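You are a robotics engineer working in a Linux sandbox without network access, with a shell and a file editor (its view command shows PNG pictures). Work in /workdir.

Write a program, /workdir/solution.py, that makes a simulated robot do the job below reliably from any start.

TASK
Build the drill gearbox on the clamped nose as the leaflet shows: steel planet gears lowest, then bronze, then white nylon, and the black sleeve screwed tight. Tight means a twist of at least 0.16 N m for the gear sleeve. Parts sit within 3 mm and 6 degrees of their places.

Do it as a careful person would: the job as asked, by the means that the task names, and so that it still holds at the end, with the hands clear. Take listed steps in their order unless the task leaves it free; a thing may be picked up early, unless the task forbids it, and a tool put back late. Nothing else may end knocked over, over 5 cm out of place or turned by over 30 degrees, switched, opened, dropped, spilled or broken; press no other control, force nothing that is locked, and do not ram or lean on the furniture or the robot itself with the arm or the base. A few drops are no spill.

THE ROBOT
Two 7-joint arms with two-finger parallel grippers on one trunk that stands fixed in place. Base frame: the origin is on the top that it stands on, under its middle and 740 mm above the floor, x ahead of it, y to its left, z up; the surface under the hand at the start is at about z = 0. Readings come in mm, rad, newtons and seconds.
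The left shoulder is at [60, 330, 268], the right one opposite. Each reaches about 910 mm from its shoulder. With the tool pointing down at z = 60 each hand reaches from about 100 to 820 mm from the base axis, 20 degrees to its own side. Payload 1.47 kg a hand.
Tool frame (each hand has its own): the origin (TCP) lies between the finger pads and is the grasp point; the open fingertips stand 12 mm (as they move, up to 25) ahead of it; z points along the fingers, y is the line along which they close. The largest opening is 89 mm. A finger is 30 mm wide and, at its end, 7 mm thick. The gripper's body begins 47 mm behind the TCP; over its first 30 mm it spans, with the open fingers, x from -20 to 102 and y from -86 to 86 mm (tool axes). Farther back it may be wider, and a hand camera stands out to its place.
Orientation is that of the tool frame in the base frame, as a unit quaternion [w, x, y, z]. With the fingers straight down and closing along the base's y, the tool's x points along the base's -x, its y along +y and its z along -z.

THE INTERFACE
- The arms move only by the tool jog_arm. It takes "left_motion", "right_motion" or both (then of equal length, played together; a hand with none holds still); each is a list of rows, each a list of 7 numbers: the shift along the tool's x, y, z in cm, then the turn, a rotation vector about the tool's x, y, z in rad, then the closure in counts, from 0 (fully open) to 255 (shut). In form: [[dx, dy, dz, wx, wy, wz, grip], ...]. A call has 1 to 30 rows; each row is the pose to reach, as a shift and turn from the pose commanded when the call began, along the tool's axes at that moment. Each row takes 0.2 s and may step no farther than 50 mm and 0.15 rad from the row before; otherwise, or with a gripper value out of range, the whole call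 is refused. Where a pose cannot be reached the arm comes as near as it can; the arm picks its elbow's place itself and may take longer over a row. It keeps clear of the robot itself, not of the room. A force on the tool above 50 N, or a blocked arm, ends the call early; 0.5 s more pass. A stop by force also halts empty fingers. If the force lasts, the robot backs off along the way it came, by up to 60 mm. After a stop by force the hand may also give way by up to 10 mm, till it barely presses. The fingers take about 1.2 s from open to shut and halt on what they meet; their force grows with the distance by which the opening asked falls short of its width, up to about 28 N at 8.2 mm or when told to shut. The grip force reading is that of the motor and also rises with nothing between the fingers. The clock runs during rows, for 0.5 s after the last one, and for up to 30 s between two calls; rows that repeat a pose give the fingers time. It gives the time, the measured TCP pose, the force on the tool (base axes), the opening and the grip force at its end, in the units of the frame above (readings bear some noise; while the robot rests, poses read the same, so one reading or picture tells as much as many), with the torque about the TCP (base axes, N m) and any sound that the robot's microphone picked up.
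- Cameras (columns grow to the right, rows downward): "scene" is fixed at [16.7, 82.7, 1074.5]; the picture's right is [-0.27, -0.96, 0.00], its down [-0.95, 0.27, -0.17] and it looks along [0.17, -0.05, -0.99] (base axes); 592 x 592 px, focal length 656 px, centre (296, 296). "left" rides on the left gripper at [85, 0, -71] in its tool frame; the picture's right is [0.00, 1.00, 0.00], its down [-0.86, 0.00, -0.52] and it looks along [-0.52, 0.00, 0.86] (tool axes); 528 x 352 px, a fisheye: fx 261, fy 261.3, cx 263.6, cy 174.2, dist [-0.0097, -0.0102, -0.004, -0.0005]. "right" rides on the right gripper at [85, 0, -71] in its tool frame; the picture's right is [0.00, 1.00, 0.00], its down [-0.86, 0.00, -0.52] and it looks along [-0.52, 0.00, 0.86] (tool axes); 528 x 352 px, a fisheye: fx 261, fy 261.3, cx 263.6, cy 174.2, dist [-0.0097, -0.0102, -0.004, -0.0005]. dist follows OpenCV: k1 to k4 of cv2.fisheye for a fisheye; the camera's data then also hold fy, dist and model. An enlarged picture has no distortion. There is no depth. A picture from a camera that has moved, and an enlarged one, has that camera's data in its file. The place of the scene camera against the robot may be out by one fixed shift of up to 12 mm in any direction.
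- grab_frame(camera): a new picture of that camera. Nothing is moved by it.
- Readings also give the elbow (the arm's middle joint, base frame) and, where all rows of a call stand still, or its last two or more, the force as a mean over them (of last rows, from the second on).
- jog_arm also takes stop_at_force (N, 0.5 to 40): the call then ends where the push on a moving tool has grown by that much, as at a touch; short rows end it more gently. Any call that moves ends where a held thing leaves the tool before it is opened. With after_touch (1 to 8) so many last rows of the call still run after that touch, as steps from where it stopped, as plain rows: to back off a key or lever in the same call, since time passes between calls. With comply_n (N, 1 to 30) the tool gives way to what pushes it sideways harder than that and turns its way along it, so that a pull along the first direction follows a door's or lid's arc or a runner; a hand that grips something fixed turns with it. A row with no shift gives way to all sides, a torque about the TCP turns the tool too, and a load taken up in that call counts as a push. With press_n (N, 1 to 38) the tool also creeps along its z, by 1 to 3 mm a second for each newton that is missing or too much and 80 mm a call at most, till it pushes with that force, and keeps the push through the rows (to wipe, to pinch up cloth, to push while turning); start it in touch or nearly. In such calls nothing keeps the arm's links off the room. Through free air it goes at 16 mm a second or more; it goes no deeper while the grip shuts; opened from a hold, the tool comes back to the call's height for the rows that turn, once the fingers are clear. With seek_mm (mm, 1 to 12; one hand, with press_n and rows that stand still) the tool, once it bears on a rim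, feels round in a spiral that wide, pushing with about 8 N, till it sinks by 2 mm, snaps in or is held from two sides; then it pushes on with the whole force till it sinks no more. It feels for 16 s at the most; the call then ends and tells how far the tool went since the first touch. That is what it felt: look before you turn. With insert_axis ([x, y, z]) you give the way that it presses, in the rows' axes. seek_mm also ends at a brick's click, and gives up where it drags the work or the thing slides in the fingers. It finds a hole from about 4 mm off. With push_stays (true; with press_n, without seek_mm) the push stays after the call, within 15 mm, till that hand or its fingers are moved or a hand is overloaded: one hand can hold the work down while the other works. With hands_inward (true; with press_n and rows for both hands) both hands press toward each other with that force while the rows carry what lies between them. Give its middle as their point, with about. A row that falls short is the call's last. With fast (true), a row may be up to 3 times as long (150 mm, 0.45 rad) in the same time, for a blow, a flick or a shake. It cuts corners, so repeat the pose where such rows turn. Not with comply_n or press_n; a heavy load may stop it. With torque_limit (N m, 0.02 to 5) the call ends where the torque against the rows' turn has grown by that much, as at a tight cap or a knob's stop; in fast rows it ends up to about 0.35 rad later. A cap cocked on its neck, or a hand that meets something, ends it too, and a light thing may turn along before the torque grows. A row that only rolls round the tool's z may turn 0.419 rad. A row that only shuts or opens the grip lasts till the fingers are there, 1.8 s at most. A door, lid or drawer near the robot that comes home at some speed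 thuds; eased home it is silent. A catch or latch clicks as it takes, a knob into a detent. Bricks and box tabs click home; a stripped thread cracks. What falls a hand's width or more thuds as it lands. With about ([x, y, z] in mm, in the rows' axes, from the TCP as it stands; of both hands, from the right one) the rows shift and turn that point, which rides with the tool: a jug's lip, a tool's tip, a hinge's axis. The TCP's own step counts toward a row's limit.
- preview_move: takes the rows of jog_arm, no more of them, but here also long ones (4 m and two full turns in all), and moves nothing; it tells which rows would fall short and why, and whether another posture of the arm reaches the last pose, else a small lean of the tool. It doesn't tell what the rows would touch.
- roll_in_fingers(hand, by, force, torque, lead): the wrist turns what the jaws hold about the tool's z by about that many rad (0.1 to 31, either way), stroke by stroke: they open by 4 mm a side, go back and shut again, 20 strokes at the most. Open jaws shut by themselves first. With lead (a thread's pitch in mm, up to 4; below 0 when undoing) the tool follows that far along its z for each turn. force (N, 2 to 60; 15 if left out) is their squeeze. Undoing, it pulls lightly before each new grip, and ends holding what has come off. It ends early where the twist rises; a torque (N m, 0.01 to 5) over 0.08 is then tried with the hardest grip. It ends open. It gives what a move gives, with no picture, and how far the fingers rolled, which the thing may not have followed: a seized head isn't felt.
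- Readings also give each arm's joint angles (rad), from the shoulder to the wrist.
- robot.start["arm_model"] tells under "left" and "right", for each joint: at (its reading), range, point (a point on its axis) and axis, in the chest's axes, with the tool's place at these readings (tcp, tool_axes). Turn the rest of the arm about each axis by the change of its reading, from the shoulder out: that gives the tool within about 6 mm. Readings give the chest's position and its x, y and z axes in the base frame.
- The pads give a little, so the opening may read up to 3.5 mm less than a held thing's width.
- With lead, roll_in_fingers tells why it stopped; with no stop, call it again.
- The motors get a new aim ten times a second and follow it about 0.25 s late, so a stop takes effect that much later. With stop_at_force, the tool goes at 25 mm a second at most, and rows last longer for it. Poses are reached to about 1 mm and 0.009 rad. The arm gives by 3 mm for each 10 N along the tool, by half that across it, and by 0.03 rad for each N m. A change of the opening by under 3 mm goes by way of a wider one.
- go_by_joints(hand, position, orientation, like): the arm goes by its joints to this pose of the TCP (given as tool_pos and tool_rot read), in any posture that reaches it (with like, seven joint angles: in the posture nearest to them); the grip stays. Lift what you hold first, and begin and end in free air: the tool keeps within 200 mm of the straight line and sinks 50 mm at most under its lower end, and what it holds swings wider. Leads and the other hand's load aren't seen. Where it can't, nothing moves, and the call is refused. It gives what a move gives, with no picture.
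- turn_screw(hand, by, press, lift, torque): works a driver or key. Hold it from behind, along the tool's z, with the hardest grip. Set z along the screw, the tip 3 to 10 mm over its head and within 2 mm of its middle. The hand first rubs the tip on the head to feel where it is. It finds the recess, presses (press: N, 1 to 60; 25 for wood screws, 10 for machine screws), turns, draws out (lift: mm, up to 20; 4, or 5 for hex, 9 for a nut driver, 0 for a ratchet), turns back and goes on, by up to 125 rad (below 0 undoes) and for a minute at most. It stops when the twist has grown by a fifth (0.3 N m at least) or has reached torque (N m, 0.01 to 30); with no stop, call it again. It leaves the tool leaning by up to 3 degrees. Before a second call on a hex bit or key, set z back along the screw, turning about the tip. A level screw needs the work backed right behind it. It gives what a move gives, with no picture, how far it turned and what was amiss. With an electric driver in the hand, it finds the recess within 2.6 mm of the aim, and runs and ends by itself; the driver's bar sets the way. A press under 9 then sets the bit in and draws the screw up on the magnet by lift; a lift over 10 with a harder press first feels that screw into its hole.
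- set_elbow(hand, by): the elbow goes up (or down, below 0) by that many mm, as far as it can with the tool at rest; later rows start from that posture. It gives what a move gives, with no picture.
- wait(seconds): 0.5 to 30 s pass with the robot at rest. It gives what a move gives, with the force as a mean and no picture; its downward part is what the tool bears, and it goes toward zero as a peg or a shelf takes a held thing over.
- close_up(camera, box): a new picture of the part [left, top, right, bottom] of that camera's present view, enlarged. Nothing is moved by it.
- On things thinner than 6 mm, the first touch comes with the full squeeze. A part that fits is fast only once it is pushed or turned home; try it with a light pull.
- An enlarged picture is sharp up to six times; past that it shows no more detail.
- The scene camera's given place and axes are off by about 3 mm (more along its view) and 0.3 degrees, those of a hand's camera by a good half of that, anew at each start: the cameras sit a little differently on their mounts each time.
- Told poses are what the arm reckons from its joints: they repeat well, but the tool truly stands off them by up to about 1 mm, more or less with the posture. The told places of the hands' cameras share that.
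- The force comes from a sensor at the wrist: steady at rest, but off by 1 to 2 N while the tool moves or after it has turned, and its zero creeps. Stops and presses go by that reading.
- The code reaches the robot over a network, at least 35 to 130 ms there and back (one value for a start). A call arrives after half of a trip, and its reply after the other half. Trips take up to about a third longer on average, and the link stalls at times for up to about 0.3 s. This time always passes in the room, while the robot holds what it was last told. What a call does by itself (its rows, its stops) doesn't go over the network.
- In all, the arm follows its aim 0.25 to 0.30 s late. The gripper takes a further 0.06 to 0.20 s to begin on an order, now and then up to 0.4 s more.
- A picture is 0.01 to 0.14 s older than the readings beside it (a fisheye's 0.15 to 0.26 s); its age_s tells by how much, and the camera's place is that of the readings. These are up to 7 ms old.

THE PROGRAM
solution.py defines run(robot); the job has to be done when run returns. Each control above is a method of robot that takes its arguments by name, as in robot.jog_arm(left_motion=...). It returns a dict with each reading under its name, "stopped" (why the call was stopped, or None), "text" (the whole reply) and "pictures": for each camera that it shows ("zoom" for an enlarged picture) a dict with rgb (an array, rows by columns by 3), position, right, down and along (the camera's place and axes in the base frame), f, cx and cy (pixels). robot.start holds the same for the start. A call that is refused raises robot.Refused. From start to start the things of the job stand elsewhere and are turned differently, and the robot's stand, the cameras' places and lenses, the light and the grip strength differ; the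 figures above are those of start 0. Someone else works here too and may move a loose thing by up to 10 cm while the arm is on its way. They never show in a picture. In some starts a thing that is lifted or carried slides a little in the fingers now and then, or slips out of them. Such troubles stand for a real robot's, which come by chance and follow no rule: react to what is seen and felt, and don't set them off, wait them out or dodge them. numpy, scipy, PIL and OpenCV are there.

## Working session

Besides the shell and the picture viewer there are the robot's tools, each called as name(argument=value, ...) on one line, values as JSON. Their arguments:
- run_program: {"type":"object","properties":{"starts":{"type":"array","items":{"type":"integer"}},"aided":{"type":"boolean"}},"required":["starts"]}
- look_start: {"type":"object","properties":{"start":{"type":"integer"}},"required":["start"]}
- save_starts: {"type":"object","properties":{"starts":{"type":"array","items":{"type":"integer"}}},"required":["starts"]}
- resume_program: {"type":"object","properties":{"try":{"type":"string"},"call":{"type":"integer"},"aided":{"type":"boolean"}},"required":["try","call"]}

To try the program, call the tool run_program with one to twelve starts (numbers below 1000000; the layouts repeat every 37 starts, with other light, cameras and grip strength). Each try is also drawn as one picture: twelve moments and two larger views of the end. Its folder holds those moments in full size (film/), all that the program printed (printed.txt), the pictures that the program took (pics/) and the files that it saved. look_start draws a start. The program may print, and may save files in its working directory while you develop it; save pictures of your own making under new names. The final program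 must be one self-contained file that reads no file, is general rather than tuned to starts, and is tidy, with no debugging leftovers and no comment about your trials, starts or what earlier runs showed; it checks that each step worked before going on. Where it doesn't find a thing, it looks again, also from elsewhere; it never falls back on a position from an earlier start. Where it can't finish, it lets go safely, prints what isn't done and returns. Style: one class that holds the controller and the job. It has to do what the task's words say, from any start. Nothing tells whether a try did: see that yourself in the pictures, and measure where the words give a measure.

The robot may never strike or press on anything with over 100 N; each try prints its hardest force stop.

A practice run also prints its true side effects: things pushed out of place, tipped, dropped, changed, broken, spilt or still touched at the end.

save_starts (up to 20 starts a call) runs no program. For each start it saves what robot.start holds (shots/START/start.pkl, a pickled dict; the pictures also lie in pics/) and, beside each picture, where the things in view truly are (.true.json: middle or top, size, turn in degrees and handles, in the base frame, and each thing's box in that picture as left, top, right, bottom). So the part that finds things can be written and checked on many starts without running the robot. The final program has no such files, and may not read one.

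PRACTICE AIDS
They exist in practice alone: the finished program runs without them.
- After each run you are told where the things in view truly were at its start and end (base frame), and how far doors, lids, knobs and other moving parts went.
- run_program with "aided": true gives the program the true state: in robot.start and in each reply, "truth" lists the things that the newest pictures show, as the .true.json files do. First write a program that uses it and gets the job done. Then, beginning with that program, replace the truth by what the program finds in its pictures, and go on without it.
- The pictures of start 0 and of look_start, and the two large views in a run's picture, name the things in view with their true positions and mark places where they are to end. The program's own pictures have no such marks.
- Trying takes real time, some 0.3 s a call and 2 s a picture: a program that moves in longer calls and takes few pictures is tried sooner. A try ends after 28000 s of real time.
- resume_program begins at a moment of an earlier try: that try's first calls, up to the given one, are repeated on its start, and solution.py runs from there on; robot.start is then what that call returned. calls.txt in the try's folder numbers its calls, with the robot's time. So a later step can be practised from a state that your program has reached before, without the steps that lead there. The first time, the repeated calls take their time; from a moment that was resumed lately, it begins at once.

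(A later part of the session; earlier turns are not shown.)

```bash
cd /workdir && ls && wc -l src/*.py dev/*.py && cat build.sh && cat src/1_geometry.py src/2_shapes.py src/3_arm.py
```

```text
__pycache__
build.sh
core.py
dev
mont.py
pics
runs
shots
solution.py
src
start0
tools_show.py
tools_truth.py
   111 src/1_geometry.py
   164 src/2_shapes.py
    70 src/3_arm.py
   260 src/4_vision.py
    20 src/5_constants.py
   254 src/6_controller.py
   302 src/7_planner.py
   214 src/8_survey.py
   177 src/9_job.py
    32 dev/aid.py
    83 dev/base.py
    22 dev/det.py
    72 dev/dims.py
    21 dev/e1.py
    29 dev/e10.py
    11 dev/e11.py
    34 dev/e12.py
    18 dev/e13.py
     9 dev/e14.py
    26 dev/e2.py
    19 dev/e3.py
    22 dev/e4.py
    15 dev/e5.py
    28 dev/e6.py
    33 dev/e7.py
    26 dev/e8.py
     9 dev/e9.py
    33 dev/fit1.py
     0 dev/full.py
    16 dev/grip.py
    22 dev/mast.py
    46 dev/meas.py
    30 dev/off.py
    15 dev/rect.py
    16 dev/rect2.py
     6 dev/st.py
     6 dev/sub.py
    20 dev/t1.py
    13 dev/t2.py
     7 dev/t3.py
    10 dev/t4.py
     7 dev/t5.py
    11 dev/t6.py
    16 dev/t7.py
    13 dev/t8.py
    11 dev/t9.py
    65 dev/trace.py
  2444 total
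#!/bin/bash
cd /workdir; cat src/[0-9]*.py > core.py; cat core.py ${1:+dev/trace.py} $1 > solution.py; python3 -c "import ast;ast.parse(open('solution.py').read())"; wc -l solution.py
"""Builds the drill gearbox on the clamped nose.

The hand cameras survey the bench, and every part is found by matching the edges of its shape.
Each part is then gripped, measured in the fingers, lowered onto its place under a force guard
and checked there. Lengths are in mm, angles in rad; a pose is a 4 x 4 matrix in the base frame.
"""
from functools import lru_cache
from itertools import product
from types import SimpleNamespace

import cv2
import numpy as np
from scipy import ndimage
from scipy.linalg import block_diag
from scipy.optimize import linear_sum_assignment
from scipy.spatial.distance import cdist
from scipy.spatial.transform import Rotation

X, Y, Z = np.eye(3)
HANDS = ("left", "right")
Setback = RuntimeError


# ---------------------------------------------------------------- poses

def frame(position=(0, 0, 0), turn=(0, 0, 0)):
    """The pose (or poses) with this position and this rotation vector."""
    position, turn = np.broadcast_arrays(np.asarray(position, float), np.asarray(turn, float))
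    pose = np.zeros(position.shape[:-1] + (4, 4))
    rotation = Rotation.from_rotvec(turn.reshape(-1, 3).copy()).as_matrix()
    pose[..., :3, :3] = rotation.reshape(pose[..., :3, :3].shape)
    pose[..., :3, 3] = position
    pose[..., 3, 3] = 1
    return pose


def spin(axis, angle):
    """The pose (or poses) turned by an angle about an axis through the origin."""
    return frame(turn=np.multiply.outer(angle, axis))


def inverse(pose):
    return np.linalg.inv(pose)


def apply(pose, points):
    """Points given in the frame of one pose, in the base frame."""
    return points @ pose[:3, :3].T + pose[:3, 3]


def turn_of(pose):
    """The rotation vector of a pose (or poses)."""
    return Rotation.from_matrix(pose[..., :3, :3]).as_rotvec()


def moved(pose, shift, turn=(0, 0, 0), about=None):
    """A pose shifted along the base axes and turned about a point, by default its own origin."""
    about = pose[:3, 3] if about is None else about
    return frame(about + shift, turn) @ frame(-about) @ pose


def length(vectors):
    return np.linalg.norm(vectors, axis=-1)


def unit(vectors):
    return vectors / np.maximum(length(vectors), 1e-9)[..., None]


def wrap(angle):
    return (angle + np.pi) % (2 * np.pi) - np.pi


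def tilt_of(pose):
    """The angle between a pose's z axis and the vertical."""
    return np.arccos(np.clip(pose[..., 2, 2], -1, 1))


def leaning(pose, other):
    """The shortest turn that takes one pose's z axis to another's."""
    hinge = np.cross(pose[:3, 2], other[:3, 2])
    return unit(hinge) * np.arctan2(length(hinge), pose[:3, 2] @ other[:3, 2])


def alike(pose, other, shift, turn):
    """Whether two poses differ by less than a shift and a turn."""
    change = inverse(pose) @ other
    return length(change[:3, 3]) < shift and length(turn_of(change)) < turn


def lowest(poses, points):
    """The height of the lowest of some points that ride on a pose (or on each of some poses)."""
    return (poses[..., 2, :3] @ points.T).min(-1) + poses[..., 2, 3]


def compass(count):
    """Evenly spaced angles round the circle."""
    return np.arange(count) * 2 * np.pi / count


def on_circle(radius, angle):
    return np.stack([radius * np.cos(angle), radius * np.sin(angle), 0 * angle], -1)


def between(start, end, step=40, swing=0.13):
    """Poses on the straight way from one pose to another, without the first."""
    shift, turn = end[:3, 3] - start[:3, 3], turn_of(end @ inverse(start))
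    count = int(max(length(shift) / step, length(turn) / swing)) + 1
    return [moved(start, shift * k / count, turn * k / count) for k in range(1, count + 1)]


# ---------------------------------------------------------------- shapes

def tube(radius, bottom, top, hole=0.0, at=(0, 0), edges="tbs", teeth=0):
    """An upright cylinder. Its edges that show: t(op), b(ottom), s(ides), and T and B of its hole."""
    angle = compass(4 * teeth or 48)
    rims = [on_circle(radius, angle)]
    if teeth:
        pitch = 2 * np.pi / teeth
        angle = (compass(teeth)[:, None] + pitch * np.array([-0.372, -0.155, 0.155, 0.372])).ravel()
        rims = [on_circle(radius - np.tile([1.6, 0, 0, 1.6], teeth), angle)]
    if hole:
        rims.append(on_circle(hole, compass(48)))
    return SimpleNamespace(row=[*at[:2], (bottom + top) / 2, radius, radius, (top - bottom) / 2, radius, hole or -1e3],
                           rims=[rim + [*at[:2], 0] for rim in rims], bottom=bottom, top=top, edges=edges)


def brick(xs, ys, zs, edges="tbs"):
    """A box between these limits."""
    limits = np.sort([xs, ys, zs], axis=1)
    rim = np.array([[xs[i], ys[j], 0.0] for i, j in ((0, 0), (1, 0), (1, 1), (0, 1))])
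    return SimpleNamespace(row=[*limits.mean(1), *np.ptp(limits, axis=1) / 2, 1e3, -1e3],
                           rims=[rim], bottom=limits[2, 0], top=limits[2, 1], edges=edges)


def trace(rim, spacing):
    """Evenly spaced points along a closed polygon, and its direction at each."""
    sides = np.roll(rim, -1, 0) - rim
    ends = np.cumsum(length(sides))
    count = max(6, int(ends[-1] / spacing))
    along = (np.arange(count) + 0.5) * ends[-1] / count
    side = np.searchsorted(ends, along)
    direction = unit(sides)[side]
    return rim[side] + sides[side] - direction * (ends[side] - along)[:, None], direction


def skin(solids, spacing):
    """Points on the walls of solids."""
    points = []
    for solid in solids:
        rim = trace(solid.rims[0], spacing)[0]
        rim = np.vstack([rim, solid.rims[0]]) if len(solid.rims[0]) == 4 else rim
        levels = np.linspace(solid.bottom, solid.top, int((solid.top - solid.bottom) / spacing) + 2)
        points += [rim + Z * level for level in levels]
    return np.vstack(points)


def make_shape(solids, folds=0, rough=None, low=False, **facts):
    """A shape that looks the same so many times in a turn (0: it is round); rough is its look from afar.
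    Parts may stand on one that is low."""
    points = skin(solids, 6)
    middle = Z * (points[:, 2].min() + points[:, 2].max()) / 2
    return SimpleNamespace(solids=solids, rows=np.array([solid.row for solid in solids]), skin=points,
                           folds=folds, rough=rough, low=low, traced={}, middle=middle, size=length(points - middle).max(), **facts)


def distance(shape, pose, points):
    """How far points are from a shape at least; below 0 inside it."""
    rows = shape.rows
    local = apply(inverse(pose), points)[..., None, :] - rows[:, :3]
    beyond = np.abs(local) - rows[:, 3:6]
    box = length(np.maximum(beyond, 0)) + np.minimum(beyond.max(-1), 0)
    radial = length(local[..., :2])
    return np.maximum(box, np.maximum(radial - rows[:, 6], rows[:, 7] - radial)).min(-1)


def hidden(shape, pose, points, eye, slack):
    """Which points the shape, shrunk by slack, hides from an eye; the eye's own housing doesn't count."""
    rows, into = shape.rows, inverse(pose)
    start = apply(into, points)
    ray = (apply(into, eye) - start)[:, None] + 1e-9
    start = start[:, None] - rows[:, :3]
    half = np.maximum(rows[:, 3:6] - slack, 0.01) * np.sign(ray)
    enter = np.maximum(((-half - start) / ray).max(-1), 0)
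    leave = np.minimum(((half - start) / ray).min(-1), 1 - 40 / length(ray))
    start, ray = start[..., :2], ray[..., :2]
    nearest = np.clip(-(start * ray).sum(-1) / (ray * ray).sum(-1), enter, leave)
    closest, first, last = (length(start + ray * t[..., None]) for t in (nearest, enter, leave))
    walled = (closest < rows[:, 6] - slack) & (np.maximum(first, last) > rows[:, 7] + slack)
    return ((enter < leave) & walled).any(-1)


def plate(bottom, top):
    """A planet carrier's plate with its three pins."""
    solids = [tube(19, bottom, top - 0.4, edges="bs"), tube(18.55, top - 0.4, top, edges="t")]
    for place in PINS:
        solids += [tube(2.5, top, top + 7.2, at=place, edges="s"), tube(1.5, top + 7.2, top + 8.6, at=place, edges="t")]
    return solids


def part(solids, width, hold, bite, entry, enough, **facts):
    """A part, upright on its underside. The fingers close on it to width, at the level hold, with their
    tips bite beyond that. It meets its mate entry above its seat, and may be let go enough above it."""
    return make_shape(solids, width=width, hold=hold, bite=bite, entry=entry, enough=enough, **facts)


PINS = on_circle(13.125, compass(3))
SHAPES = {
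    "gear": part([tube(7.93, 0, 9, hole=2.7, teeth=18, edges="tT")], 14, 6.8, 3.6, 8.6, 5.5, folds=18, low=True,
                 rough=make_shape([tube(7.2, 0, 9, hole=2.7, edges="tbsTB")])),
    "carrier": part([tube(6, 0, 9.8, edges="b"), *plate(9.8, 12.9)], 38, 11.3, 4, 9, 5.5, folds=3,
                    rough=make_shape([tube(6, 0, 9.8, edges="b"), tube(18.8, 9.8, 12.9)])),
    "spindle": part([tube(6, 0, 40, edges="bs"), *plate(40, 44.4)], 38, 42, 6, 40, 32, folds=3,
                    rough=make_shape([tube(6, 0, 40, edges="bs"), tube(18.8, 40, 44.4)])),
    "ring": part([tube(24.5, 0, 41.2, hole=20.5, edges="bs"), tube(24.45, 41.2, 43, hole=22.8, edges="tT")], 49, 33, 10, 40, 3),
    "washer": part([tube(22, 0, 1.2, hole=8, edges="tT")], 44, 0.6, 3, 2, 7),
    "motor": part([tube(6, 0, 10, edges=""), tube(24.6, 10, 13, edges="bs"), tube(23.5, 13, 14, edges="t"),
                   tube(18.75, 14, 28, edges="bs"), tube(19, 28, 56.2), tube(18.75, 56.2, 69.8, edges="ts"),
                   tube(16.65, 69.8, 71.6, edges="t"), tube(6.6, 71.6, 74.3, edges="t"),
                   tube(14, 71.6, 76, hole=12, edges="")], 38, 50, 11, 10, 2),
    "sleeve": part([tube(28.8, 0, 55, hole=25, edges="bs"), tube(28.5, 55, 57.8, hole=19.4, edges="tT")], 57.5, 54, 4, 118, 12),
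    "nose": make_shape([tube(23.9, 59.8, 62, hole=8.28, edges="tT"), tube(24.9, 51.4, 59.8, hole=6.17, edges="T"),
                        tube(28.35, 46, 51.4), tube(24.2, 13, 36, edges="s"), tube(17, 0, 46, edges="")]),
    "clamp": make_shape([brick((-34, 34), (-34, 34), (0, 12.5)), brick((-12, 12), (-58, 58), (0, 3.5), edges="t"),
                         *(tube(4.8, 3.5, 7, at=(0, y), edges="t") for y in (-46, 46)), tube(24, 12.5, 36, edges=""),
                         brick((-30, -24), (-6, 6), (20, 33), edges=""), tube(25, 36, 62, edges="")], folds=2, low=True),
    "block": make_shape([brick((-109, 109), (-109, 29), (0, 12)), tube(13, 12, 25.3, edges=""),
                         tube(6, 25.3, 29.5, edges=""), tube(13, 12, 55, hole=7, at=(-80, 0), edges="tsT"),
                         tube(13, 12, 24, hole=7, at=(-80, -80), edges="tT"), tube(13, 12, 24, hole=7, at=(0, -80), edges="tT"),
                         tube(16, 12, 24.5, hole=7.3, at=(80, -40), edges="tT")], folds=1, low=True),
    "tray": make_shape([brick((-90, 90), (-55, 55), (0, 28))]),
    "leaflet": make_shape([brick((-3, 200), (-216, 216), (0, 330))]),
}
WASHER_HOLE = make_shape([tube(22, 0, 1.2, hole=8, edges="T")], entry=2)
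GEAR_ON_EDGE = make_shape([tube(7.3, 0, 9, hole=2.7, edges="tbs"), *(tube(0.2, 1, 8, at=at, edges="s") for at in on_circle(7.4, compass(12)))])
TRUNK = make_shape([tube(50, 0, 45, edges=""), brick((-36, 36), (-36, 36), (45, 90)), brick((-110, 73), (-27, 27), (82, 108)),
                    tube(38, 82, 112, at=(-75, 0))])
FAR_SIDE = 650
POLE = np.linspace([-5, 0, 100], [-135, 0, 700], 30)
ARM_FOOT = make_shape([tube(68, 0, 130), tube(78, 130, 330), brick((-100, -40), (-30, 30), (0, 60))])


def fingertip(width):
    """How far the fingertips stand ahead of the TCP at an opening."""
    return np.interp(width, [13, 25, 38, 44, 57, 68.8, 88.8], [25.4, 25.2, 24.3, 23.7, 21.7, 19, 12.3])


def closure(width):
    """The gripper's order for an opening."""
    return float(np.interp(width, [-0.8, 8.1, 18.9, 36.6, 54, 72.2, 88.8], [255, 230, 200, 150, 100, 50, 0]))


@lru_cache(maxsize=None)
def gripper(width):
    """The hand with its camera in the tool frame, at an opening in whole mm."""
    tip, pad = fingertip(width), width / 2
    knuckle = np.interp(width, [16, 38, 57, 89], [59, 68, 76, 86])
    fingers, body = [], []
    for side in (-1, 1):
        fingers += [brick((-15, 15), (side * pad, side * (pad + thick)), (tip - back - 12, tip - back))
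                    for back, thick in ((0, 8.5), (12, 11), (24, 14))]
        body += [brick((-14, 14), (side * pad, side * (pad + 20)), (-50, tip - 36)),
                 brick((-8, 8), (side * pad, side * (pad + 18 + knuckle) / 2), (-60, tip - 48)),
                 brick((-8, 8), (side * 45, side * knuckle), (-80, tip - 58))]
    body += [brick((-24, 24), (-52, 52), (-80, -47)), brick((-32, 32), (-52, 52), (-120, -80)),
             brick((-38, 38), (-50, 50), (-160, -120)), tube(42, -250, -160),
             brick((-56, -32), (-22, 22), (-120, -77)), brick((72, 103), (-15, 15), (-101, -62)),
             brick((36, 80), (-7, 7), (-126, -88))]
    shape = make_shape(fingers + body)
    shape.skin = np.vstack([skin(fingers, 4), skin(body, 12)])
    shape.corners = skin(fingers + body, 100)
    shape.coarse = np.vstack([skin(fingers, 13), skin(body, 30)])
    return shape


# ---------------------------------------------------------------- arm kinematics

ELBOW_UP = np.array([0, 0, 0, 2.2, 0, 0.8, 0])
JOINTS_FROM = np.array([-2.6, -1.7, -3, 0.6, -2.2, 0.25, -2.8])
JOINTS_TO = np.array([2.6, 1.9, 3, 3.1, 2.2, 2.7, 2.8])


def arm_model(start, hand):
    """An arm's joints in the base frame."""
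    told = start["arm_model"][hand]
    chest = frame(start["chest position"], turn_of(np.transpose(start["chest axes"])))
    tool = frame(told["tcp"], turn_of(np.transpose(told["tool_axes"])))
    return SimpleNamespace(at=np.array(told["at"]), limits=np.array(told["range"]), tool=chest @ tool,
                           points=apply(chest, np.array(told["point"])),
                           axes=unit(np.array(told["axis"]) @ chest[:3, :3].T))


def forward(arm, joints):
    """For rows of joint angles: the tool's poses, and the joints' places and axes."""
    pose, places, axes = np.tile(np.eye(4), (len(joints), 1, 1)), [], []
    for point, axis, angle in zip(arm.points, arm.axes, (joints - arm.at).T):
        places.append(pose[:, :3, :3] @ point + pose[:, :3, 3])
        axes.append(pose[:, :3, :3] @ axis)
        pose = pose @ frame(point, np.outer(angle, axis)) @ frame(-point)
    return pose @ arm.tool, np.stack(places, 1), np.stack(axes, 1)


def solve(arm, poses, seed=None):
    """Elbow-up joint angles for tool poses, and whether each lies well inside the joints' limits."""
    poses = np.reshape(poses, (-1, 4, 4))
    joints = np.zeros((len(poses), 7)) + (ELBOW_UP if seed is None else seed)
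    if seed is None:
        wrist = poses[:, :3, 3] - 240 * poses[:, :3, 2] - arm.points[0]
        joints[:, 0] = arm.axes[0, 2] * np.arctan2(wrist[:, 1], wrist[:, 0])
        rest = inverse(forward(arm, joints)[0]) @ poses
        joints[:, 6] = np.arctan2(rest[:, 1, 0] - rest[:, 0, 1], rest[:, 0, 0] + rest[:, 1, 1])
    for _ in range(14):
        tool, places, axes = forward(arm, joints)
        error = np.hstack([(poses - tool)[:, :3, 3] / 300, turn_of(poses @ inverse(tool))])
        if np.abs(error).max() < 1e-4:
            break
        slopes = np.concatenate([np.cross(axes, tool[:, None, :3, 3] - places) / 300, axes], -1)
        slopes[:, 2] = 0
        step = slopes @ np.linalg.solve(slopes.transpose(0, 2, 1) @ slopes + 1e-3 * np.eye(6), error[..., None])
        joints += step[..., 0] / np.maximum(1, np.abs(step).max(1) / 0.4)
    if seed is None:
        joints[:, 6] = wrap(joints[:, 6])
    inside = (joints > np.maximum(arm.limits[:, 0], JOINTS_FROM)) & (joints < np.minimum(arm.limits[:, 1], JOINTS_TO))
    return joints, (length(error) < 3e-3) & inside.all(1)


def limbs(arm, joints):
    """For rows of joint angles: the middles of balls that fill the arm from shoulder to wrist."""
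    tool, places, axes = forward(arm, joints)
    shoulder = places[:, [1]] + axes[:, [1]] * np.array([[-70], [70]])
    chain = np.concatenate([shoulder, places[:, [1, 2, 3, 4, 6]], (tool[:, :3, 3] - 200 * tool[:, :3, 2])[:, None]], 1)
    share = np.linspace(0, 1, 6)[:, None]
    return (chain[:, :-1, None] + np.diff(chain, axis=1)[:, :, None] * share).reshape(len(joints), -1, 3)


def parking(arm):
    """The tool's pose while an arm waits, out on its own side."""
    shoulder = arm.points[0]
    return frame(shoulder + Z * 60) @ spin(Z, np.sign(shoulder[1]) * 0.95) @ frame(X * 390) @ spin(X, np.pi)


def other_than(hand):
    return HANDS[hand == "left"]
```

```bash
cd /workdir && cat src/4_vision.py src/5_constants.py
```

```text
# ---------------------------------------------------------------- seeing

CAMERA = frame((85, 0, -71)) @ spin(Y, -0.5421) @ spin(Z, np.pi / 2)
BODY_MARGIN = 8
WAY_MARGIN = 14


def make_view(picture, tool, correction, width):
    """A picture with its camera's data, the tool's pose and the fingers' opening."""
    axes = np.array([picture["right"], picture["down"], picture["along"]])
    return SimpleNamespace(rgb=np.float32(picture["rgb"]), eye=picture["position"] + correction, axes=axes,
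                           f=picture["f"], centre=np.array([picture["cx"], picture["cy"]]) - 0.5,
                           tool=tool, hand=gripper(round(width)), fields={})


def project(view, points):
    local = (points - view.eye) @ view.axes.T
    return local[..., :2] / np.maximum(local[..., 2:], 1) * view.f + view.centre


def scale_at(view, point):
    """Pixels to a millimetre at a point."""
    return view.f / max((point - view.eye) @ view.axes[2], 1)


def in_picture(view, pixels, border=2):
    return ((pixels > border) & (pixels < np.array(view.rgb.shape[1::-1]) - 1 - border)).all(-1)


def pick_pixels(image, pixels):
    """An image's values at pixels; beyond it, those at its border."""
    columns, rows = (np.clip(pixels[..., k] + 0.5, 0, image.shape[1 - k] - 1).astype(np.int32) for k in (0, 1))
    return image[rows, columns]


def edge_field(view, blur):
    """For each pixel, the edge's direction (its doubled angle, as a complex number), long where it is distinct."""
    blur = 1.4 ** max(round(np.log(blur) / np.log(1.4)), -1)
    if blur not in view.fields:
        tone = cv2.GaussianBlur(np.log(view.rgb + 20), (0, 0), blur)
        across, down = (cv2.Sobel(tone, cv2.CV_32F, 1 - k, k, scale=np.hypot(blur, 1) / 8) for k in (0, 1))
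        xx, yy, xy = ((a * b).sum(-1) for a, b in ((across, across), (down, down), (across, down)))
        field = (xx - yy + 2j * xy) / (xx + yy + 0.06 ** 2)
        view.fields[blur] = np.pad(field[1:-1, 1:-1], 1).astype(np.complex64)
    return view.fields[blur]


def busy_at(view, points):
    """Whether a view has sharp edges about each of some points."""
    scale = scale_at(view, points.reshape(-1, 3).mean(0))
    edges = np.float32(np.abs(edge_field(view, 0.8 * scale)) > 0.6)
    return pick_pixels(cv2.blur(edges, (round(4.5 * scale),) * 2), project(view, points)) > 0.25


def rim_points(shape, spacing):
    """Points on the shape's top and bottom edges, with the edges' directions."""
    if spacing not in shape.traced:
        lines = [np.hstack(trace(rim + Z * level, spacing)) for solid in shape.solids
                 for mark, level in (("t", solid.top), ("b", solid.bottom)) for rim, marks in zip(solid.rims, (mark, mark.upper()))
                 if marks in solid.edges]
        shape.traced[spacing] = np.vstack([np.zeros((0, 6)), *lines])
    return shape.traced[spacing]


def outline(view, shape, pose, spacing, blockers=()):
    """The points of a shape's edges that a view shows, and each edge's normal in the picture."""
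    eye = apply(inverse(pose), view.eye)
    lines = [rim_points(shape, spacing)]
    for solid in shape.solids:
        if "s" in solid.edges:
            rays = (solid.rims[0] - eye) @ [1, 1j, 0]
            bearings = np.angle(rays / rays.mean())
            count = int((solid.top - solid.bottom) / spacing) + 1
            levels = solid.bottom + (np.arange(count) + 0.5) * (solid.top - solid.bottom) / count
            if np.ptp(bearings) < 2:
                lines += [np.column_stack([np.tile(solid.rims[0][k, :2], (count, 1)), levels, np.tile(Z, (count, 1))])
                          for k in (bearings.argmin(), bearings.argmax())]
    lines = np.vstack(lines)
    points, directions = apply(pose, lines[:, :3]), lines[:, 3:] @ pose[:3, :3].T
    pixels = project(view, points)
    tangents = project(view, points + 0.1 * directions) - pixels
    seen = ~hidden(shape, pose, points, view.eye, 0.15) & (length(tangents) > 0.025 * scale_at(view, pose[:3, 3]))
    for other, place in blockers:
        seen[seen] = ~hidden(other, place, points[seen], view.eye, 0.15)
    return points[seen], unit(tangents[seen]) @ [[0, -1], [1, 0]]


def scan(view, shape, pose, shifts, grain, blockers=()):
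    """How well a shape's edges match a view, for each shift of its pose; grain is the misfit borne, in mm."""
    points, normals = outline(view, shape, pose, max(round(shape.size / 7, 1), 0.8), blockers)
    field = edge_field(view, grain * scale_at(view, pose[:3, 3]))
    local = np.float32((points - view.eye) @ view.axes.T) + np.float32(shifts @ view.axes.T)[:, None]
    pixels = local[..., :2] / local[..., 2:] * np.float32(view.f) + np.float32(view.centre)
    return (pick_pixels(field, pixels) @ np.complex64((normals @ [1, -1j]) ** 2)).real / max(len(points), 20)


def edge_offsets(view, points, normals, reach):
    """How far along its normal the picture's edge lies from each point (mm), how that changes as the
    point moves, how distinct the edge is, and toward which side it gets darker."""
    local = (points - view.eye) @ view.axes.T
    scale = view.f / local[:, 2]
    span = max(reach * scale.mean(), 1.5)
    blur = max(0.6, round(span / 6))
    if ("smooth", blur) not in view.fields:
        view.fields["smooth", blur] = cv2.GaussianBlur(view.rgb, (0, 0), blur)
    step = span / 8
    offsets = np.arange(-10, 11) * step
    pixels = project(view, points)
    grid = np.float32(pixels[:, None] + normals[:, None] * offsets[:, None])
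    lead = np.float32(normals[:, None] * max(step, 0.7))
    ahead, behind = (cv2.remap(view.fields["smooth", blur], grid + sign * lead, None, cv2.INTER_LINEAR) for sign in (1, -1))
    contrast = length(ahead - behind) / np.sqrt(length(ahead + behind) + 60)
    agreement = (pick_pixels(edge_field(view, blur), grid) * (normals @ [1, -1j])[:, None] ** 2).real
    before, here, after = contrast[:, :-2], contrast[:, 1:-1], contrast[:, 2:]
    merit = (here > before) * (here >= after) * np.maximum(agreement[:, 1:-1], 0) * np.sqrt(here) / (1 + (offsets[1:-1] / span) ** 2)
    best = (np.arange(len(points)), merit.argmax(1))
    peak = 0.5 * (before - after)[best] / np.minimum((before - 2 * here + after)[best], -1e-6)
    distinct = (merit[best] > 0) * np.maximum(agreement[:, 1:-1][best], 0) * in_picture(view, pixels, span + 2)
    slopes = np.column_stack([normals, -(normals * local[:, :2]).sum(1) / local[:, 2]]) @ view.axes
    darker = ((behind - ahead).sum(-1) / (behind + ahead + 1).sum(-1))[:, 1:-1][best]
    return (offsets[1:-1][best[1]] + np.clip(peak, -1, 1) * step) / scale, slopes, distinct, np.tanh(6 * darker) / scale


def refine(views, shape, pose, doubt, reaches, blockers=(), basis=np.eye(3), expected=None):
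    """Fits a shape's pose to the edges in views. Returns it with the share of its edges that are there.

    doubt is how far it may be from the expected pose: three shifts and three turns, along the axes of
    basis. Bright faces bleed a little into dark ones; by how much is fitted along with the pose.
    """
    expected = pose if expected is None else expected
    axes = block_diag(basis, basis, 1)
    stiffness = axes @ np.diag(1 / np.square([*doubt, 0.3])) @ axes.T
    support = 0.0
    for reach in reaches:
        middle, rows = apply(pose, shape.middle), []
        for view in views:
            points, normals = outline(view, shape, pose, max(round(shape.size / 25, 1), 0.3), [*blockers, (view.hand, view.tool)])
            if len(points):
                offsets, slopes, distinct, darker = edge_offsets(view, points, normals, reach)
                rows.append(np.column_stack([slopes, np.cross(points - middle, slopes), darker, offsets, distinct]))
        if not rows:
            return pose, 0.0
        slopes, offsets, distinct = np.hsplit(np.vstack(rows), [7, 8])
        noise = max(reach / 4, 0.6 / scale_at(views[0], middle))
        gone = np.array([*(middle - apply(expected, shape.middle)), *leaning(expected, pose), 0])
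        step = np.zeros((7, 1))
        for widen in (4, 2, 1, 1):
            weights = distinct / (1 + ((offsets - slopes @ step) / (noise * widen)) ** 2)
            pull = slopes.T * weights.T * 60 / max(len(slopes), 60) / noise ** 2
            step = np.linalg.solve(pull @ slopes + stiffness, pull @ offsets - stiffness @ gone[:, None])
        pose = moved(pose, step[:3, 0], step[3:6, 0], middle)
        support = float((np.minimum(2 * distinct, 1) * (np.abs(offsets - slopes @ step) < 2 * noise)).sum() / max(len(slopes), 60))
    return pose, support


def spread(reach, step, across=X, along=Y):
    """Shifts on a square grid."""
    ticks = np.arange(-int(reach / step), int(reach / step) + 1) * step
    return (ticks[:, None, None] * across + ticks[:, None] * along).reshape(-1, 3)


def best_match(view, shape, poses, shifts, grain, blockers=()):
    """The best of some poses at the best of some shifts, with its score."""
    scores = np.array([scan(view, shape, pose, shifts, grain, blockers) for pose in poses])
    which, where = np.unravel_index(scores.argmax(), scores.shape)
    return moved(poses[which], shifts[where]), float(scores.max())


def outer_look(shape, pose):
    """The simpler shape by which a part is first looked for."""
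    return GEAR_ON_EDGE if shape.folds > 3 and abs(pose[2, 2]) < 0.4 else shape.rough or shape


def locate(view, shape, guesses, shifts, doubt, blockers=(), basis=np.eye(3)):
    """Finds a shape in a close view near one of some poses. Returns its pose and the share of its edges seen."""
    cover = [*blockers, (view.hand, view.tool)]
    look = outer_look(shape, guesses[0])
    pose, _ = best_match(view, look, guesses, shifts, 0.7, cover)
    reaches = (2, 1.2, 0.7, 0.4, 0.3)
    if look is GEAR_ON_EDGE:
        pose, support = refine([view], shape.rough, pose, doubt, reaches[:3], blockers, basis, guesses[0])
        return pose, min(support, 1.3 * scan(view, look, pose, np.zeros((1, 3)), 0.4, cover)[0])
    if shape.folds > 2:
        toothed = shape.folds > 3
        count, grain = (6, 0.25) if toothed else (20, 0.6)
        turned = pose @ spin(Z, compass(count) / shape.folds)
        pose, _ = best_match(view, shape, turned, spread(5 * grain, grain, *view.axes[:2]), grain, cover)
        reaches = (0.5, 0.4, 0.3, 0.2) if toothed else reaches
    return refine([view], shape, pose, doubt, reaches, blockers, basis, guesses[0])


# ---------------------------------------------------------------- maps of the bench

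CELL = 4
BENCH = np.stack(np.meshgrid(np.arange(-160.0, 720, CELL), np.arange(-720.0, 720, CELL), 0, indexing="ij"), -1)[:, :, 0]


def cover(wanted, reach, least):
    """The middles of patches of the bench that take in its wanted cells, but for those with fewer than least."""
    wanted, spots, side = wanted.copy(), [], 2 * round(reach / CELL) + 1

    def around(cell):
        return np.abs(BENCH - cell).max(-1) < side * CELL / 2

    while wanted.any():
        counts = cv2.boxFilter(np.float32(wanted), -1, (side, side), normalize=False, borderType=cv2.BORDER_CONSTANT)
        first = around(BENCH[wanted][BENCH[wanted][:, 1].argmin()])
        patch = wanted & around(BENCH[first][counts[first].argmax()])
        cells = BENCH[patch]
        if len(cells) >= least:
            spots.append(cells[length(cells - (cells.min(0) + cells.max(0)) / 2).argmin()])
        wanted &= ~patch
    return spots


def pad(mask, reach):
    """A mask grown by so many cells (or shrunk, below 0)."""
    return ndimage.distance_transform_edt(~mask) <= reach if reach > 0 else ndimage.distance_transform_edt(mask) > -reach


def hull_of_largest(mask):
    labels = ndimage.label(mask)[0]
    largest = labels == np.bincount(labels[mask], minlength=1).argmax()
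    corners = cv2.convexHull(np.argwhere(largest)[:, ::-1].astype(np.int32))
    return cv2.fillConvexPoly(np.zeros(mask.shape, np.uint8), corners, 1) > 0


def rectangles(votes, xs, ys, margins, turn):
    """Poses at which a rectangle with these limits holds votes above 0, and its margins along x and y hold
    votes below 0, with a score up to 1. It is turned by no more than turn. The best come first."""
    ticks = np.arange(-240.0, 241, CELL)
    grid = np.stack(np.meshgrid(ticks, ticks, 0, indexing="ij"), -1)[:, :, 0]
    angles, scores = np.arange(-turn, turn, 0.025), []
    for angle in angles:
        x, y = np.moveaxis(apply(spin(Z, -angle), grid)[..., :2], -1, 0)
        inside = (x > xs[0]) & (x < xs[1]) & (y > ys[0]) & (y < ys[1])
        beside = ~inside & (x > xs[0] - margins[0]) & (x < xs[1] + margins[1]) & (y > ys[0] - margins[2]) & (y < ys[1] + margins[2])
        scores.append(cv2.filter2D(votes, -1, np.float32(inside / inside.sum() - beside / beside.sum()) / 2, borderType=cv2.BORDER_CONSTANT))
    best, which = np.max(scores, 0), np.argmax(scores, 0)
    peaks = np.argwhere((best == ndimage.maximum_filter(best, round(1.6 * np.ptp(ys) / CELL))) & (best > 0))
    found = [(float(best[i, j]), frame(BENCH[i, j], Z * angles[which[i, j]])) for i, j in peaks]
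    return sorted(found, key=lambda pair: -pair[0])


@lru_cache(maxsize=None)
def rests(kind):
    """The ways in which a kind of thing may rest on the bench, with its middle over the origin."""
    shape, ways = SHAPES[kind], []
    for tilt, count in RESTS.get(kind, [(0, 1)]):
        poses = spin(Z, compass(count)) @ spin(Y, tilt) @ frame(-shape.middle)
        ways.append(frame(-Z * lowest(poses[0], shape.skin)) @ poses)
    return ways


def along_rays(view, points, level):
    """The points at a level that a view shows in line with these."""
    rays = points - view.eye
    return view.eye + rays * ((level - view.eye[2]) / rays[..., 2])[..., None]


LET_GO = 6
LIFT = 10
MOST_LEAN = 1.1
SEEN = 0.4
MISSES = [(0, 0), (0, 0), (0, 0.9), (0, -0.9), (0.7, 0), (-0.7, 0), (0, 1.8), (0, -1.8)]
SEAT_LEVELS = {"spindle": 22.6, "ring": 62, "washer": 41.2, "motor": 33, "sleeve": 54, "gear": 0, "carrier": 0}
HOVER = {"spindle": 12, "gear": 13, "carrier": 25, "ring": 12, "washer": 25, "motor": 25, "sleeve": 12}


RESTS = {"gear": [(0, 1), (np.pi / 2, 15)], "carrier": [(0, 1), (0.3, 8), (0.56, 16), (np.pi, 1)], "spindle": [(0, 1), (1.26, 36)],
         "motor": [(0, 1), (1.67, 36), (1.35, 36), (1, 36)]}
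COUNTS = {"motor": 1, "sleeve": 1, "ring": 1, "washer": 1, "spindle": 1, "carrier": 2, "gear": 9}
STEPS = [("spindle", None), *[("gear", "steel")] * 3, ("carrier", None), *[("gear", "bronze")] * 3, ("carrier", None),
         *[("gear", "nylon")] * 3, ("ring", None), ("washer", None), ("motor", None), ("sleeve", None)]
ABOVE_ALL = 240
ABOVE_PARTS = 80
TIPS_UPRIGHT = {"gear": (0, 0.4), "carrier": (0, 0.56, 1, 1.3)}
TIGHT = 0.3
THREAD = 5
```

```bash
cd /workdir && cat src/6_controller.py
```

```text
# ---------------------------------------------------------------- the controller and the job

class GearboxBuilder:
    def __init__(self, robot):
        self.robot = robot
        self.readings = robot.start
        self.arms = {hand: arm_model(robot.start, hand) for hand in HANDS}
        self.order = {hand: closure(robot.start[f"{hand}_gripper_width"]) for hand in HANDS}
        self.mount = {hand: np.zeros(3) for hand in HANDS}
        self.offset = {hand: np.zeros(3) for hand in HANDS}
        self.load = {hand: None for hand in HANDS}
        self.parked = {hand: self.links(hand) for hand in HANDS}
        self.commanded = {hand: self.tool(hand) for hand in HANDS}
        self.working = set(HANDS)
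        self.things = []
        self.floor = ABOVE_ALL
        self.sides = [-np.inf, np.inf]
        self.nose = self.clamp = self.mat = self.bearing = None
        self.traces = []
        self.steps = list(STEPS)

    # ------------------------------------------------------------ readings

    def call(self, control, **arguments):
        reply = getattr(self.robot, control)(**arguments)
        if "left_tool_pos" in reply:
            self.readings = reply
        return reply

    def tool(self, hand):
        w, x, y, z = self.readings[f"{hand}_tool_rot"]
        return frame(self.readings[f"{hand}_tool_pos"] - self.offset[hand], Rotation.from_quat([x, y, z, w]).as_rotvec())

    def joints(self, hand):
        return solve(self.arms[hand], self.tool(hand), self.readings[f"{hand}_joint angles"])[0][0]

    def links(self, hand):
        return limbs(self.arms[hand], np.array([self.readings[f"{hand}_joint angles"]]))[0]

    def opening(self, hand):
        return self.readings[f"{hand}_gripper_width"]

    # ------------------------------------------------------------ clearance

    def room(self, hand, points, skip=()):
        """How far points are from the bench's things and from the robot's fixed parts and other arm."""
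        flat = points.reshape(-1, 3)
        gap = np.minimum(FAR_SIDE - flat[:, 0], 60)
        bodies = [(thing.shape, thing.pose, 0) for thing in self.things if not any(thing is it for it in skip)]
        bodies += [(ARM_FOOT, frame(arm.points[0] * [1, 1, 0]), BODY_MARGIN + 6 * (side == hand)) for side, arm in self.arms.items()]
        bodies += [(TRUNK, frame(), BODY_MARGIN)]
        for shape, pose, margin in bodies:
            near = length(flat - apply(pose, shape.middle)) < shape.size + margin + 25
            if near.any():
                gap[near] = np.minimum(gap[near], distance(shape, pose, flat[near]) - margin)
        high = flat[:, 2] > 70
        if high.any():
            gap[high] = np.minimum(gap[high], self.room_aloft(hand, flat[high]))
        return gap.reshape(points.shape[:-1])

    def room_aloft(self, hand, points):
        """How far points are from the other arm, parked, and from the camera pole."""
        balls = self.parked[other_than(hand)]
        return np.minimum(cdist(points, balls).min(1) - 78, cdist(points, POLE).min(1) - 22) - BODY_MARGIN

    def arm_fits(self, hand, joints):
        """For rows of joint angles: whether the arm's links keep off the other arm and the pole."""
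        balls = limbs(self.arms[hand], joints)
        return self.room_aloft(hand, balls.reshape(-1, 3)).reshape(len(joints), -1).min(1) > 42

    def clearance(self, hand, poses, points, skip=()):
        """For each tool pose: how near these points of the tool frame come to anything but the bench.

        What lies to the sides of the job's things isn't known, nor what is under the floor, while one is set.
        """
        poses = np.reshape(poses, (-1, 4, 4))
        points = points @ poses[:, :3, :3].transpose(0, 2, 1) + poses[:, None, :3, 3]
        within = np.minimum(points[..., 1] - self.sides[0], self.sides[1] - points[..., 1])
        gaps = np.minimum(self.room(hand, points, skip), np.maximum(within, points[..., 2] - 200)).min(1)
        return np.minimum(gaps, points[..., 2].min(1) - self.floor) if self.floor else gaps

    # ------------------------------------------------------------ motion

    def follow(self, hand, poses, rest=0, **guards):
        """Takes the tool through poses, and holds the last for some rows. Tells why it stopped, if it did."""
        poses = list(poses) + list(poses[-1:]) * rest
        while poses:
            batch, poses = poses[:30], poses[30:]
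            steps = inverse(self.commanded[hand]) @ np.array(batch)
            rows = np.column_stack([steps[:, :3, 3] / 10, turn_of(steps), np.full(len(steps), self.order[hand])])
            reply = self.call("jog_arm", **{f"{hand}_motion": rows.tolist()}, **guards)
            short = "out of reach" in reply["text"] and not alike(self.tool(hand), batch[-1], 2, 0.02)
            stopped = reply["stopped"] or ("out of reach" if short else None)
            self.commanded[hand] = self.tool(hand) if stopped else batch[-1]
            if stopped:
                return stopped
        return None

    def move(self, hand, goal, step=30, rest=2, **guards):
        return self.follow(hand, between(self.commanded[hand], goal, step), rest, **guards)

    def grip(self, hand, width):
        self.order[hand] = closure(width)
        self.call("jog_arm", **{f"{hand}_motion": [[0, 0, 0, 0, 0, 0, self.order[hand]]]})

    def way_to(self, hand, goal, width):
        """Tool poses that lead through free air to a goal, or None."""
        arm, load, start = self.arms[hand], self.load[hand], self.tool(hand)
        points = gripper(round(max(width, self.opening(hand)))).coarse
        if load:
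            points = np.vstack([points, apply(load.in_hand, load.shape.skin)])
        first = self.joints(hand)
        last = solve(arm, goal)[0][0]
        ends = np.minimum(self.clearance(hand, [start, goal], points) - 1, WAY_MARGIN)

        def backed_off(pose, joints, back):
            return solve(arm, moved(pose, unit(Z - pose[:3, 2]) * back), joints)[0][0]

        def routes():
            for up, down in sorted(product((0, 40, 90, 160, 250), repeat=2), key=lambda pair: sum(pair) + max(pair)):
                yield [backed_off(start, first, up), backed_off(goal, last, down)]
            for up, share, reach in product((40, 120, 0), (0.5, 0, 1), (330, 260)):
                middle = first + (last - first) * share
                aloft = frame(arm.points[0] + on_circle(reach, middle[0] * arm.axes[0, 2])) @ spin(X, np.pi)
                aloft = np.append(solve(arm, aloft)[0][0, :6], middle[6])
                yield [backed_off(start, first, up), aloft, backed_off(goal, last, up)]

        for route in routes():
            corners = np.array([first, *route, last])
            joints = np.vstack([np.linspace(a, b, int(np.abs(b - a).max() / 0.012) + 2) for a, b in zip(corners, corners[1:])])
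            if (joints < arm.limits[:, 0]).any() or (joints > arm.limits[:, 1]).any():
                continue
            poses = forward(arm, joints)[0]
            steps = np.maximum(length(np.diff(poses[:, :3, 3], axis=0)) / 36, length(turn_of(poses[1:] @ inverse(poses[:-1]))) / 0.115)
            progress = np.append(0, np.cumsum(steps))
            checks = np.unique(np.floor(progress * 2.5), return_index=True)[1]
            wanted = np.minimum(ends[0] + progress[checks] * 3, ends[1] + (progress[-1] - progress[checks]) * 3)
            gaps = np.minimum(self.clearance(hand, poses[checks], points), lowest(poses[checks], points) + WAY_MARGIN - 5)
            if (gaps > np.minimum(wanted, WAY_MARGIN)).all() and self.arm_fits(hand, joints[checks])[2:].all():
                rows = np.unique(np.floor(progress), return_index=True)[1][1:]
                return [*poses[rows], goal]
        return None

    def go(self, hand, goal, width=None):
        """Goes through free air to a pose, setting the opening on the way."""
        for _ in range(3):
            way = self.way_to(hand, goal, width or 0)
            if way is None:
                raise Setback("there is no free way for the hand")
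            if width is not None:
                self.order[hand] = closure(width)
            stopped = self.follow(hand, way, rest=3)
            if stopped:
                raise Setback(f"the hand was stopped on its way ({stopped})")
            if alike(self.tool(hand), goal, 2.5, 0.03):
                return
            self.commanded[hand] = self.tool(hand)
        raise Setback("the arm falls short")

    def park(self, hand):
        if hand in self.working:
            self.go(hand, parking(self.arms[hand]))
            self.parked[hand] = self.links(hand)
            self.working.discard(hand)

    def travel(self, hand, goal, width=None):
        """Parks the other arm, then goes to a pose."""
        self.park(other_than(hand))
        self.working.add(hand)
        self.go(hand, goal, width)

    def effort(self, hand, joints):
        """What it costs to reach rows of joint angles: the way there, and being near a joint's end."""
        way = np.abs(joints - self.readings[f"{hand}_joint angles"])[:, [0, 6]] @ [0.1, 0.06]
        cramped = np.maximum(joints[:, 3] - 2.95, 0) + np.maximum(0.9 - joints[:, 3], 0) + np.maximum(np.abs(joints[:, 6]) - 2.3, 0)
        return way + cramped + 0.1 * (hand not in self.working)

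    # ------------------------------------------------------------ pictures

    def picture(self, hand, point, radius):
        """An enlarged picture of the ball with this radius round a point."""
        lens = self.robot.start["pictures"][hand]
        right, down, along = apply(inverse(self.tool(hand) @ CAMERA), point)
        off_axis = np.arctan2(np.hypot(right, down), along)
        middle = [lens["cx"], lens["cy"]] + lens["f"] * off_axis * unit(np.array([right, down]))
        half = np.clip(lens["f"] * np.arctan2(radius, length([right, down, along])), 44, 170)
        middle = np.clip(middle, half, np.array(lens["rgb"].shape[1::-1]) - half)
        reply = self.call("close_up", camera=hand, box=[*(middle - half).tolist(), *(middle + half).tolist()])
        tool = self.tool(hand)
        view = make_view(reply["pictures"]["zoom"], tool, tool[:3, :3] @ self.mount[hand] - self.offset[hand], self.opening(hand))
        view.links = np.vstack([self.links(hand)[:-12], self.links(other_than(hand))])
        return view

    def shows(self, view, points, things=(), margin=7):
        """Which points a view shows, with neither the robot nor these things before them."""
        seen = in_picture(view, project(view, points), 8)
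        bodies = [(view.hand, view.tool, 3), (TRUNK, frame(), 7), *((thing.shape, thing.pose, margin) for thing in things)]
        for shape, pose, grown in bodies + [(ARM_FOOT, frame(arm.points[0] * [1, 1, 0]), 5) for arm in self.arms.values()]:
            seen[seen] = ~hidden(shape, pose, points[seen], view.eye, -grown)
        for balls, radius in ((view.links, 65), (POLE, 26)):
            rays = unit(points[seen] - view.eye)
            along = np.maximum(rays @ (balls - view.eye).T, 0)
            seen[seen] = (length(balls - view.eye) ** 2 - along ** 2).min(1) > radius ** 2
        return seen

    def blockers(self, point, skip=()):
        """The shapes and poses of the things that may hide what is at a point."""
        return [(thing.shape, thing.pose) for thing in self.things if not any(thing is it for it in skip)
                and length(apply(thing.pose, thing.shape.middle) - point) < thing.shape.size + 90]

    def look(self, point, radius, away, slant, hands=HANDS, bearing=None):
        """Takes a picture of a point from so far away, slanting by about so much from the vertical."""
        turn, slants = (grid.ravel() for grid in np.meshgrid(compass(24), np.arange(0, 1.1, 0.15)))
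        tools = frame(point) @ spin(Z, turn) @ spin(Y, slants) @ frame(Z * away) @ spin(Y, -0.27) @ spin(X, np.pi) @ frame(-CAMERA[:3, 3])
        choices, tries = [], 3
        for hand in hands:
            joints, reached = solve(self.arms[hand], tools)
            across = -point[1] * np.sign(self.arms[hand].points[0, 1])
            costs = 2 * np.abs(slants - slant) + self.effort(hand, joints) + max(across - 60, 0) / 150
            if bearing is not None:
                costs += np.abs(wrap(turn - bearing))
            choices += [(costs[k], hand, k, joints[k]) for k in np.flatnonzero(reached)]
        for _, hand, k, joints in sorted(choices, key=lambda choice: choice[0]):
            sight = point + unit(apply(tools[k], CAMERA[:3, 3]) - point) * np.arange(45, away, 10)[:, None]
            if (self.clearance(hand, tools[k], gripper(89).coarse)[0] > 20 and self.arm_fits(hand, joints[None])[0]
                    and self.room(hand, sight).min() > 0):
                try:
                    self.travel(hand, tools[k], 89)
                    return self.picture(hand, point, radius)
                except Setback:
                    tries -= 1
                    if not tries:
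                        break
        return None

    def calibrate(self, hand):
        """Finds how the camera sits on its mount from looks all round the nose. Returns how far off this arm has the nose."""
        rows, seen = [], []
        outward = np.angle((self.nose.pose[:3, 3] - self.arms[hand].points[0]) @ [1, 1j, 0])
        for bearing in (-1.9, 0, 1.9):
            view = self.look(apply(self.nose.pose, Z * 55), 36, 165, 0.45, [hand], outward + bearing)
            if view:
                pose, support = locate(view, self.nose.shape, [self.nose.pose], spread(9, 1), [4, 4, 4, 0.003, 0.003, 0.01])
                if support > 0.5:
                    rows.append(np.hstack([np.eye(3)[:, :2], -view.tool[:3, :3]]))
                    seen.append(pose[:3, 3] - self.nose.pose[:3, 3])
        if not rows:
            raise Setback("the nose isn't where it was seen")
        rows, seen = np.vstack(rows), np.concatenate(seen)
        found = np.linalg.solve(rows.T @ rows + np.diag([0, 0, 0.02, 0.02, 0.02]), rows.T @ seen)
        self.mount[hand] += found[2:]
        return np.array([*found[:2], 0])
```

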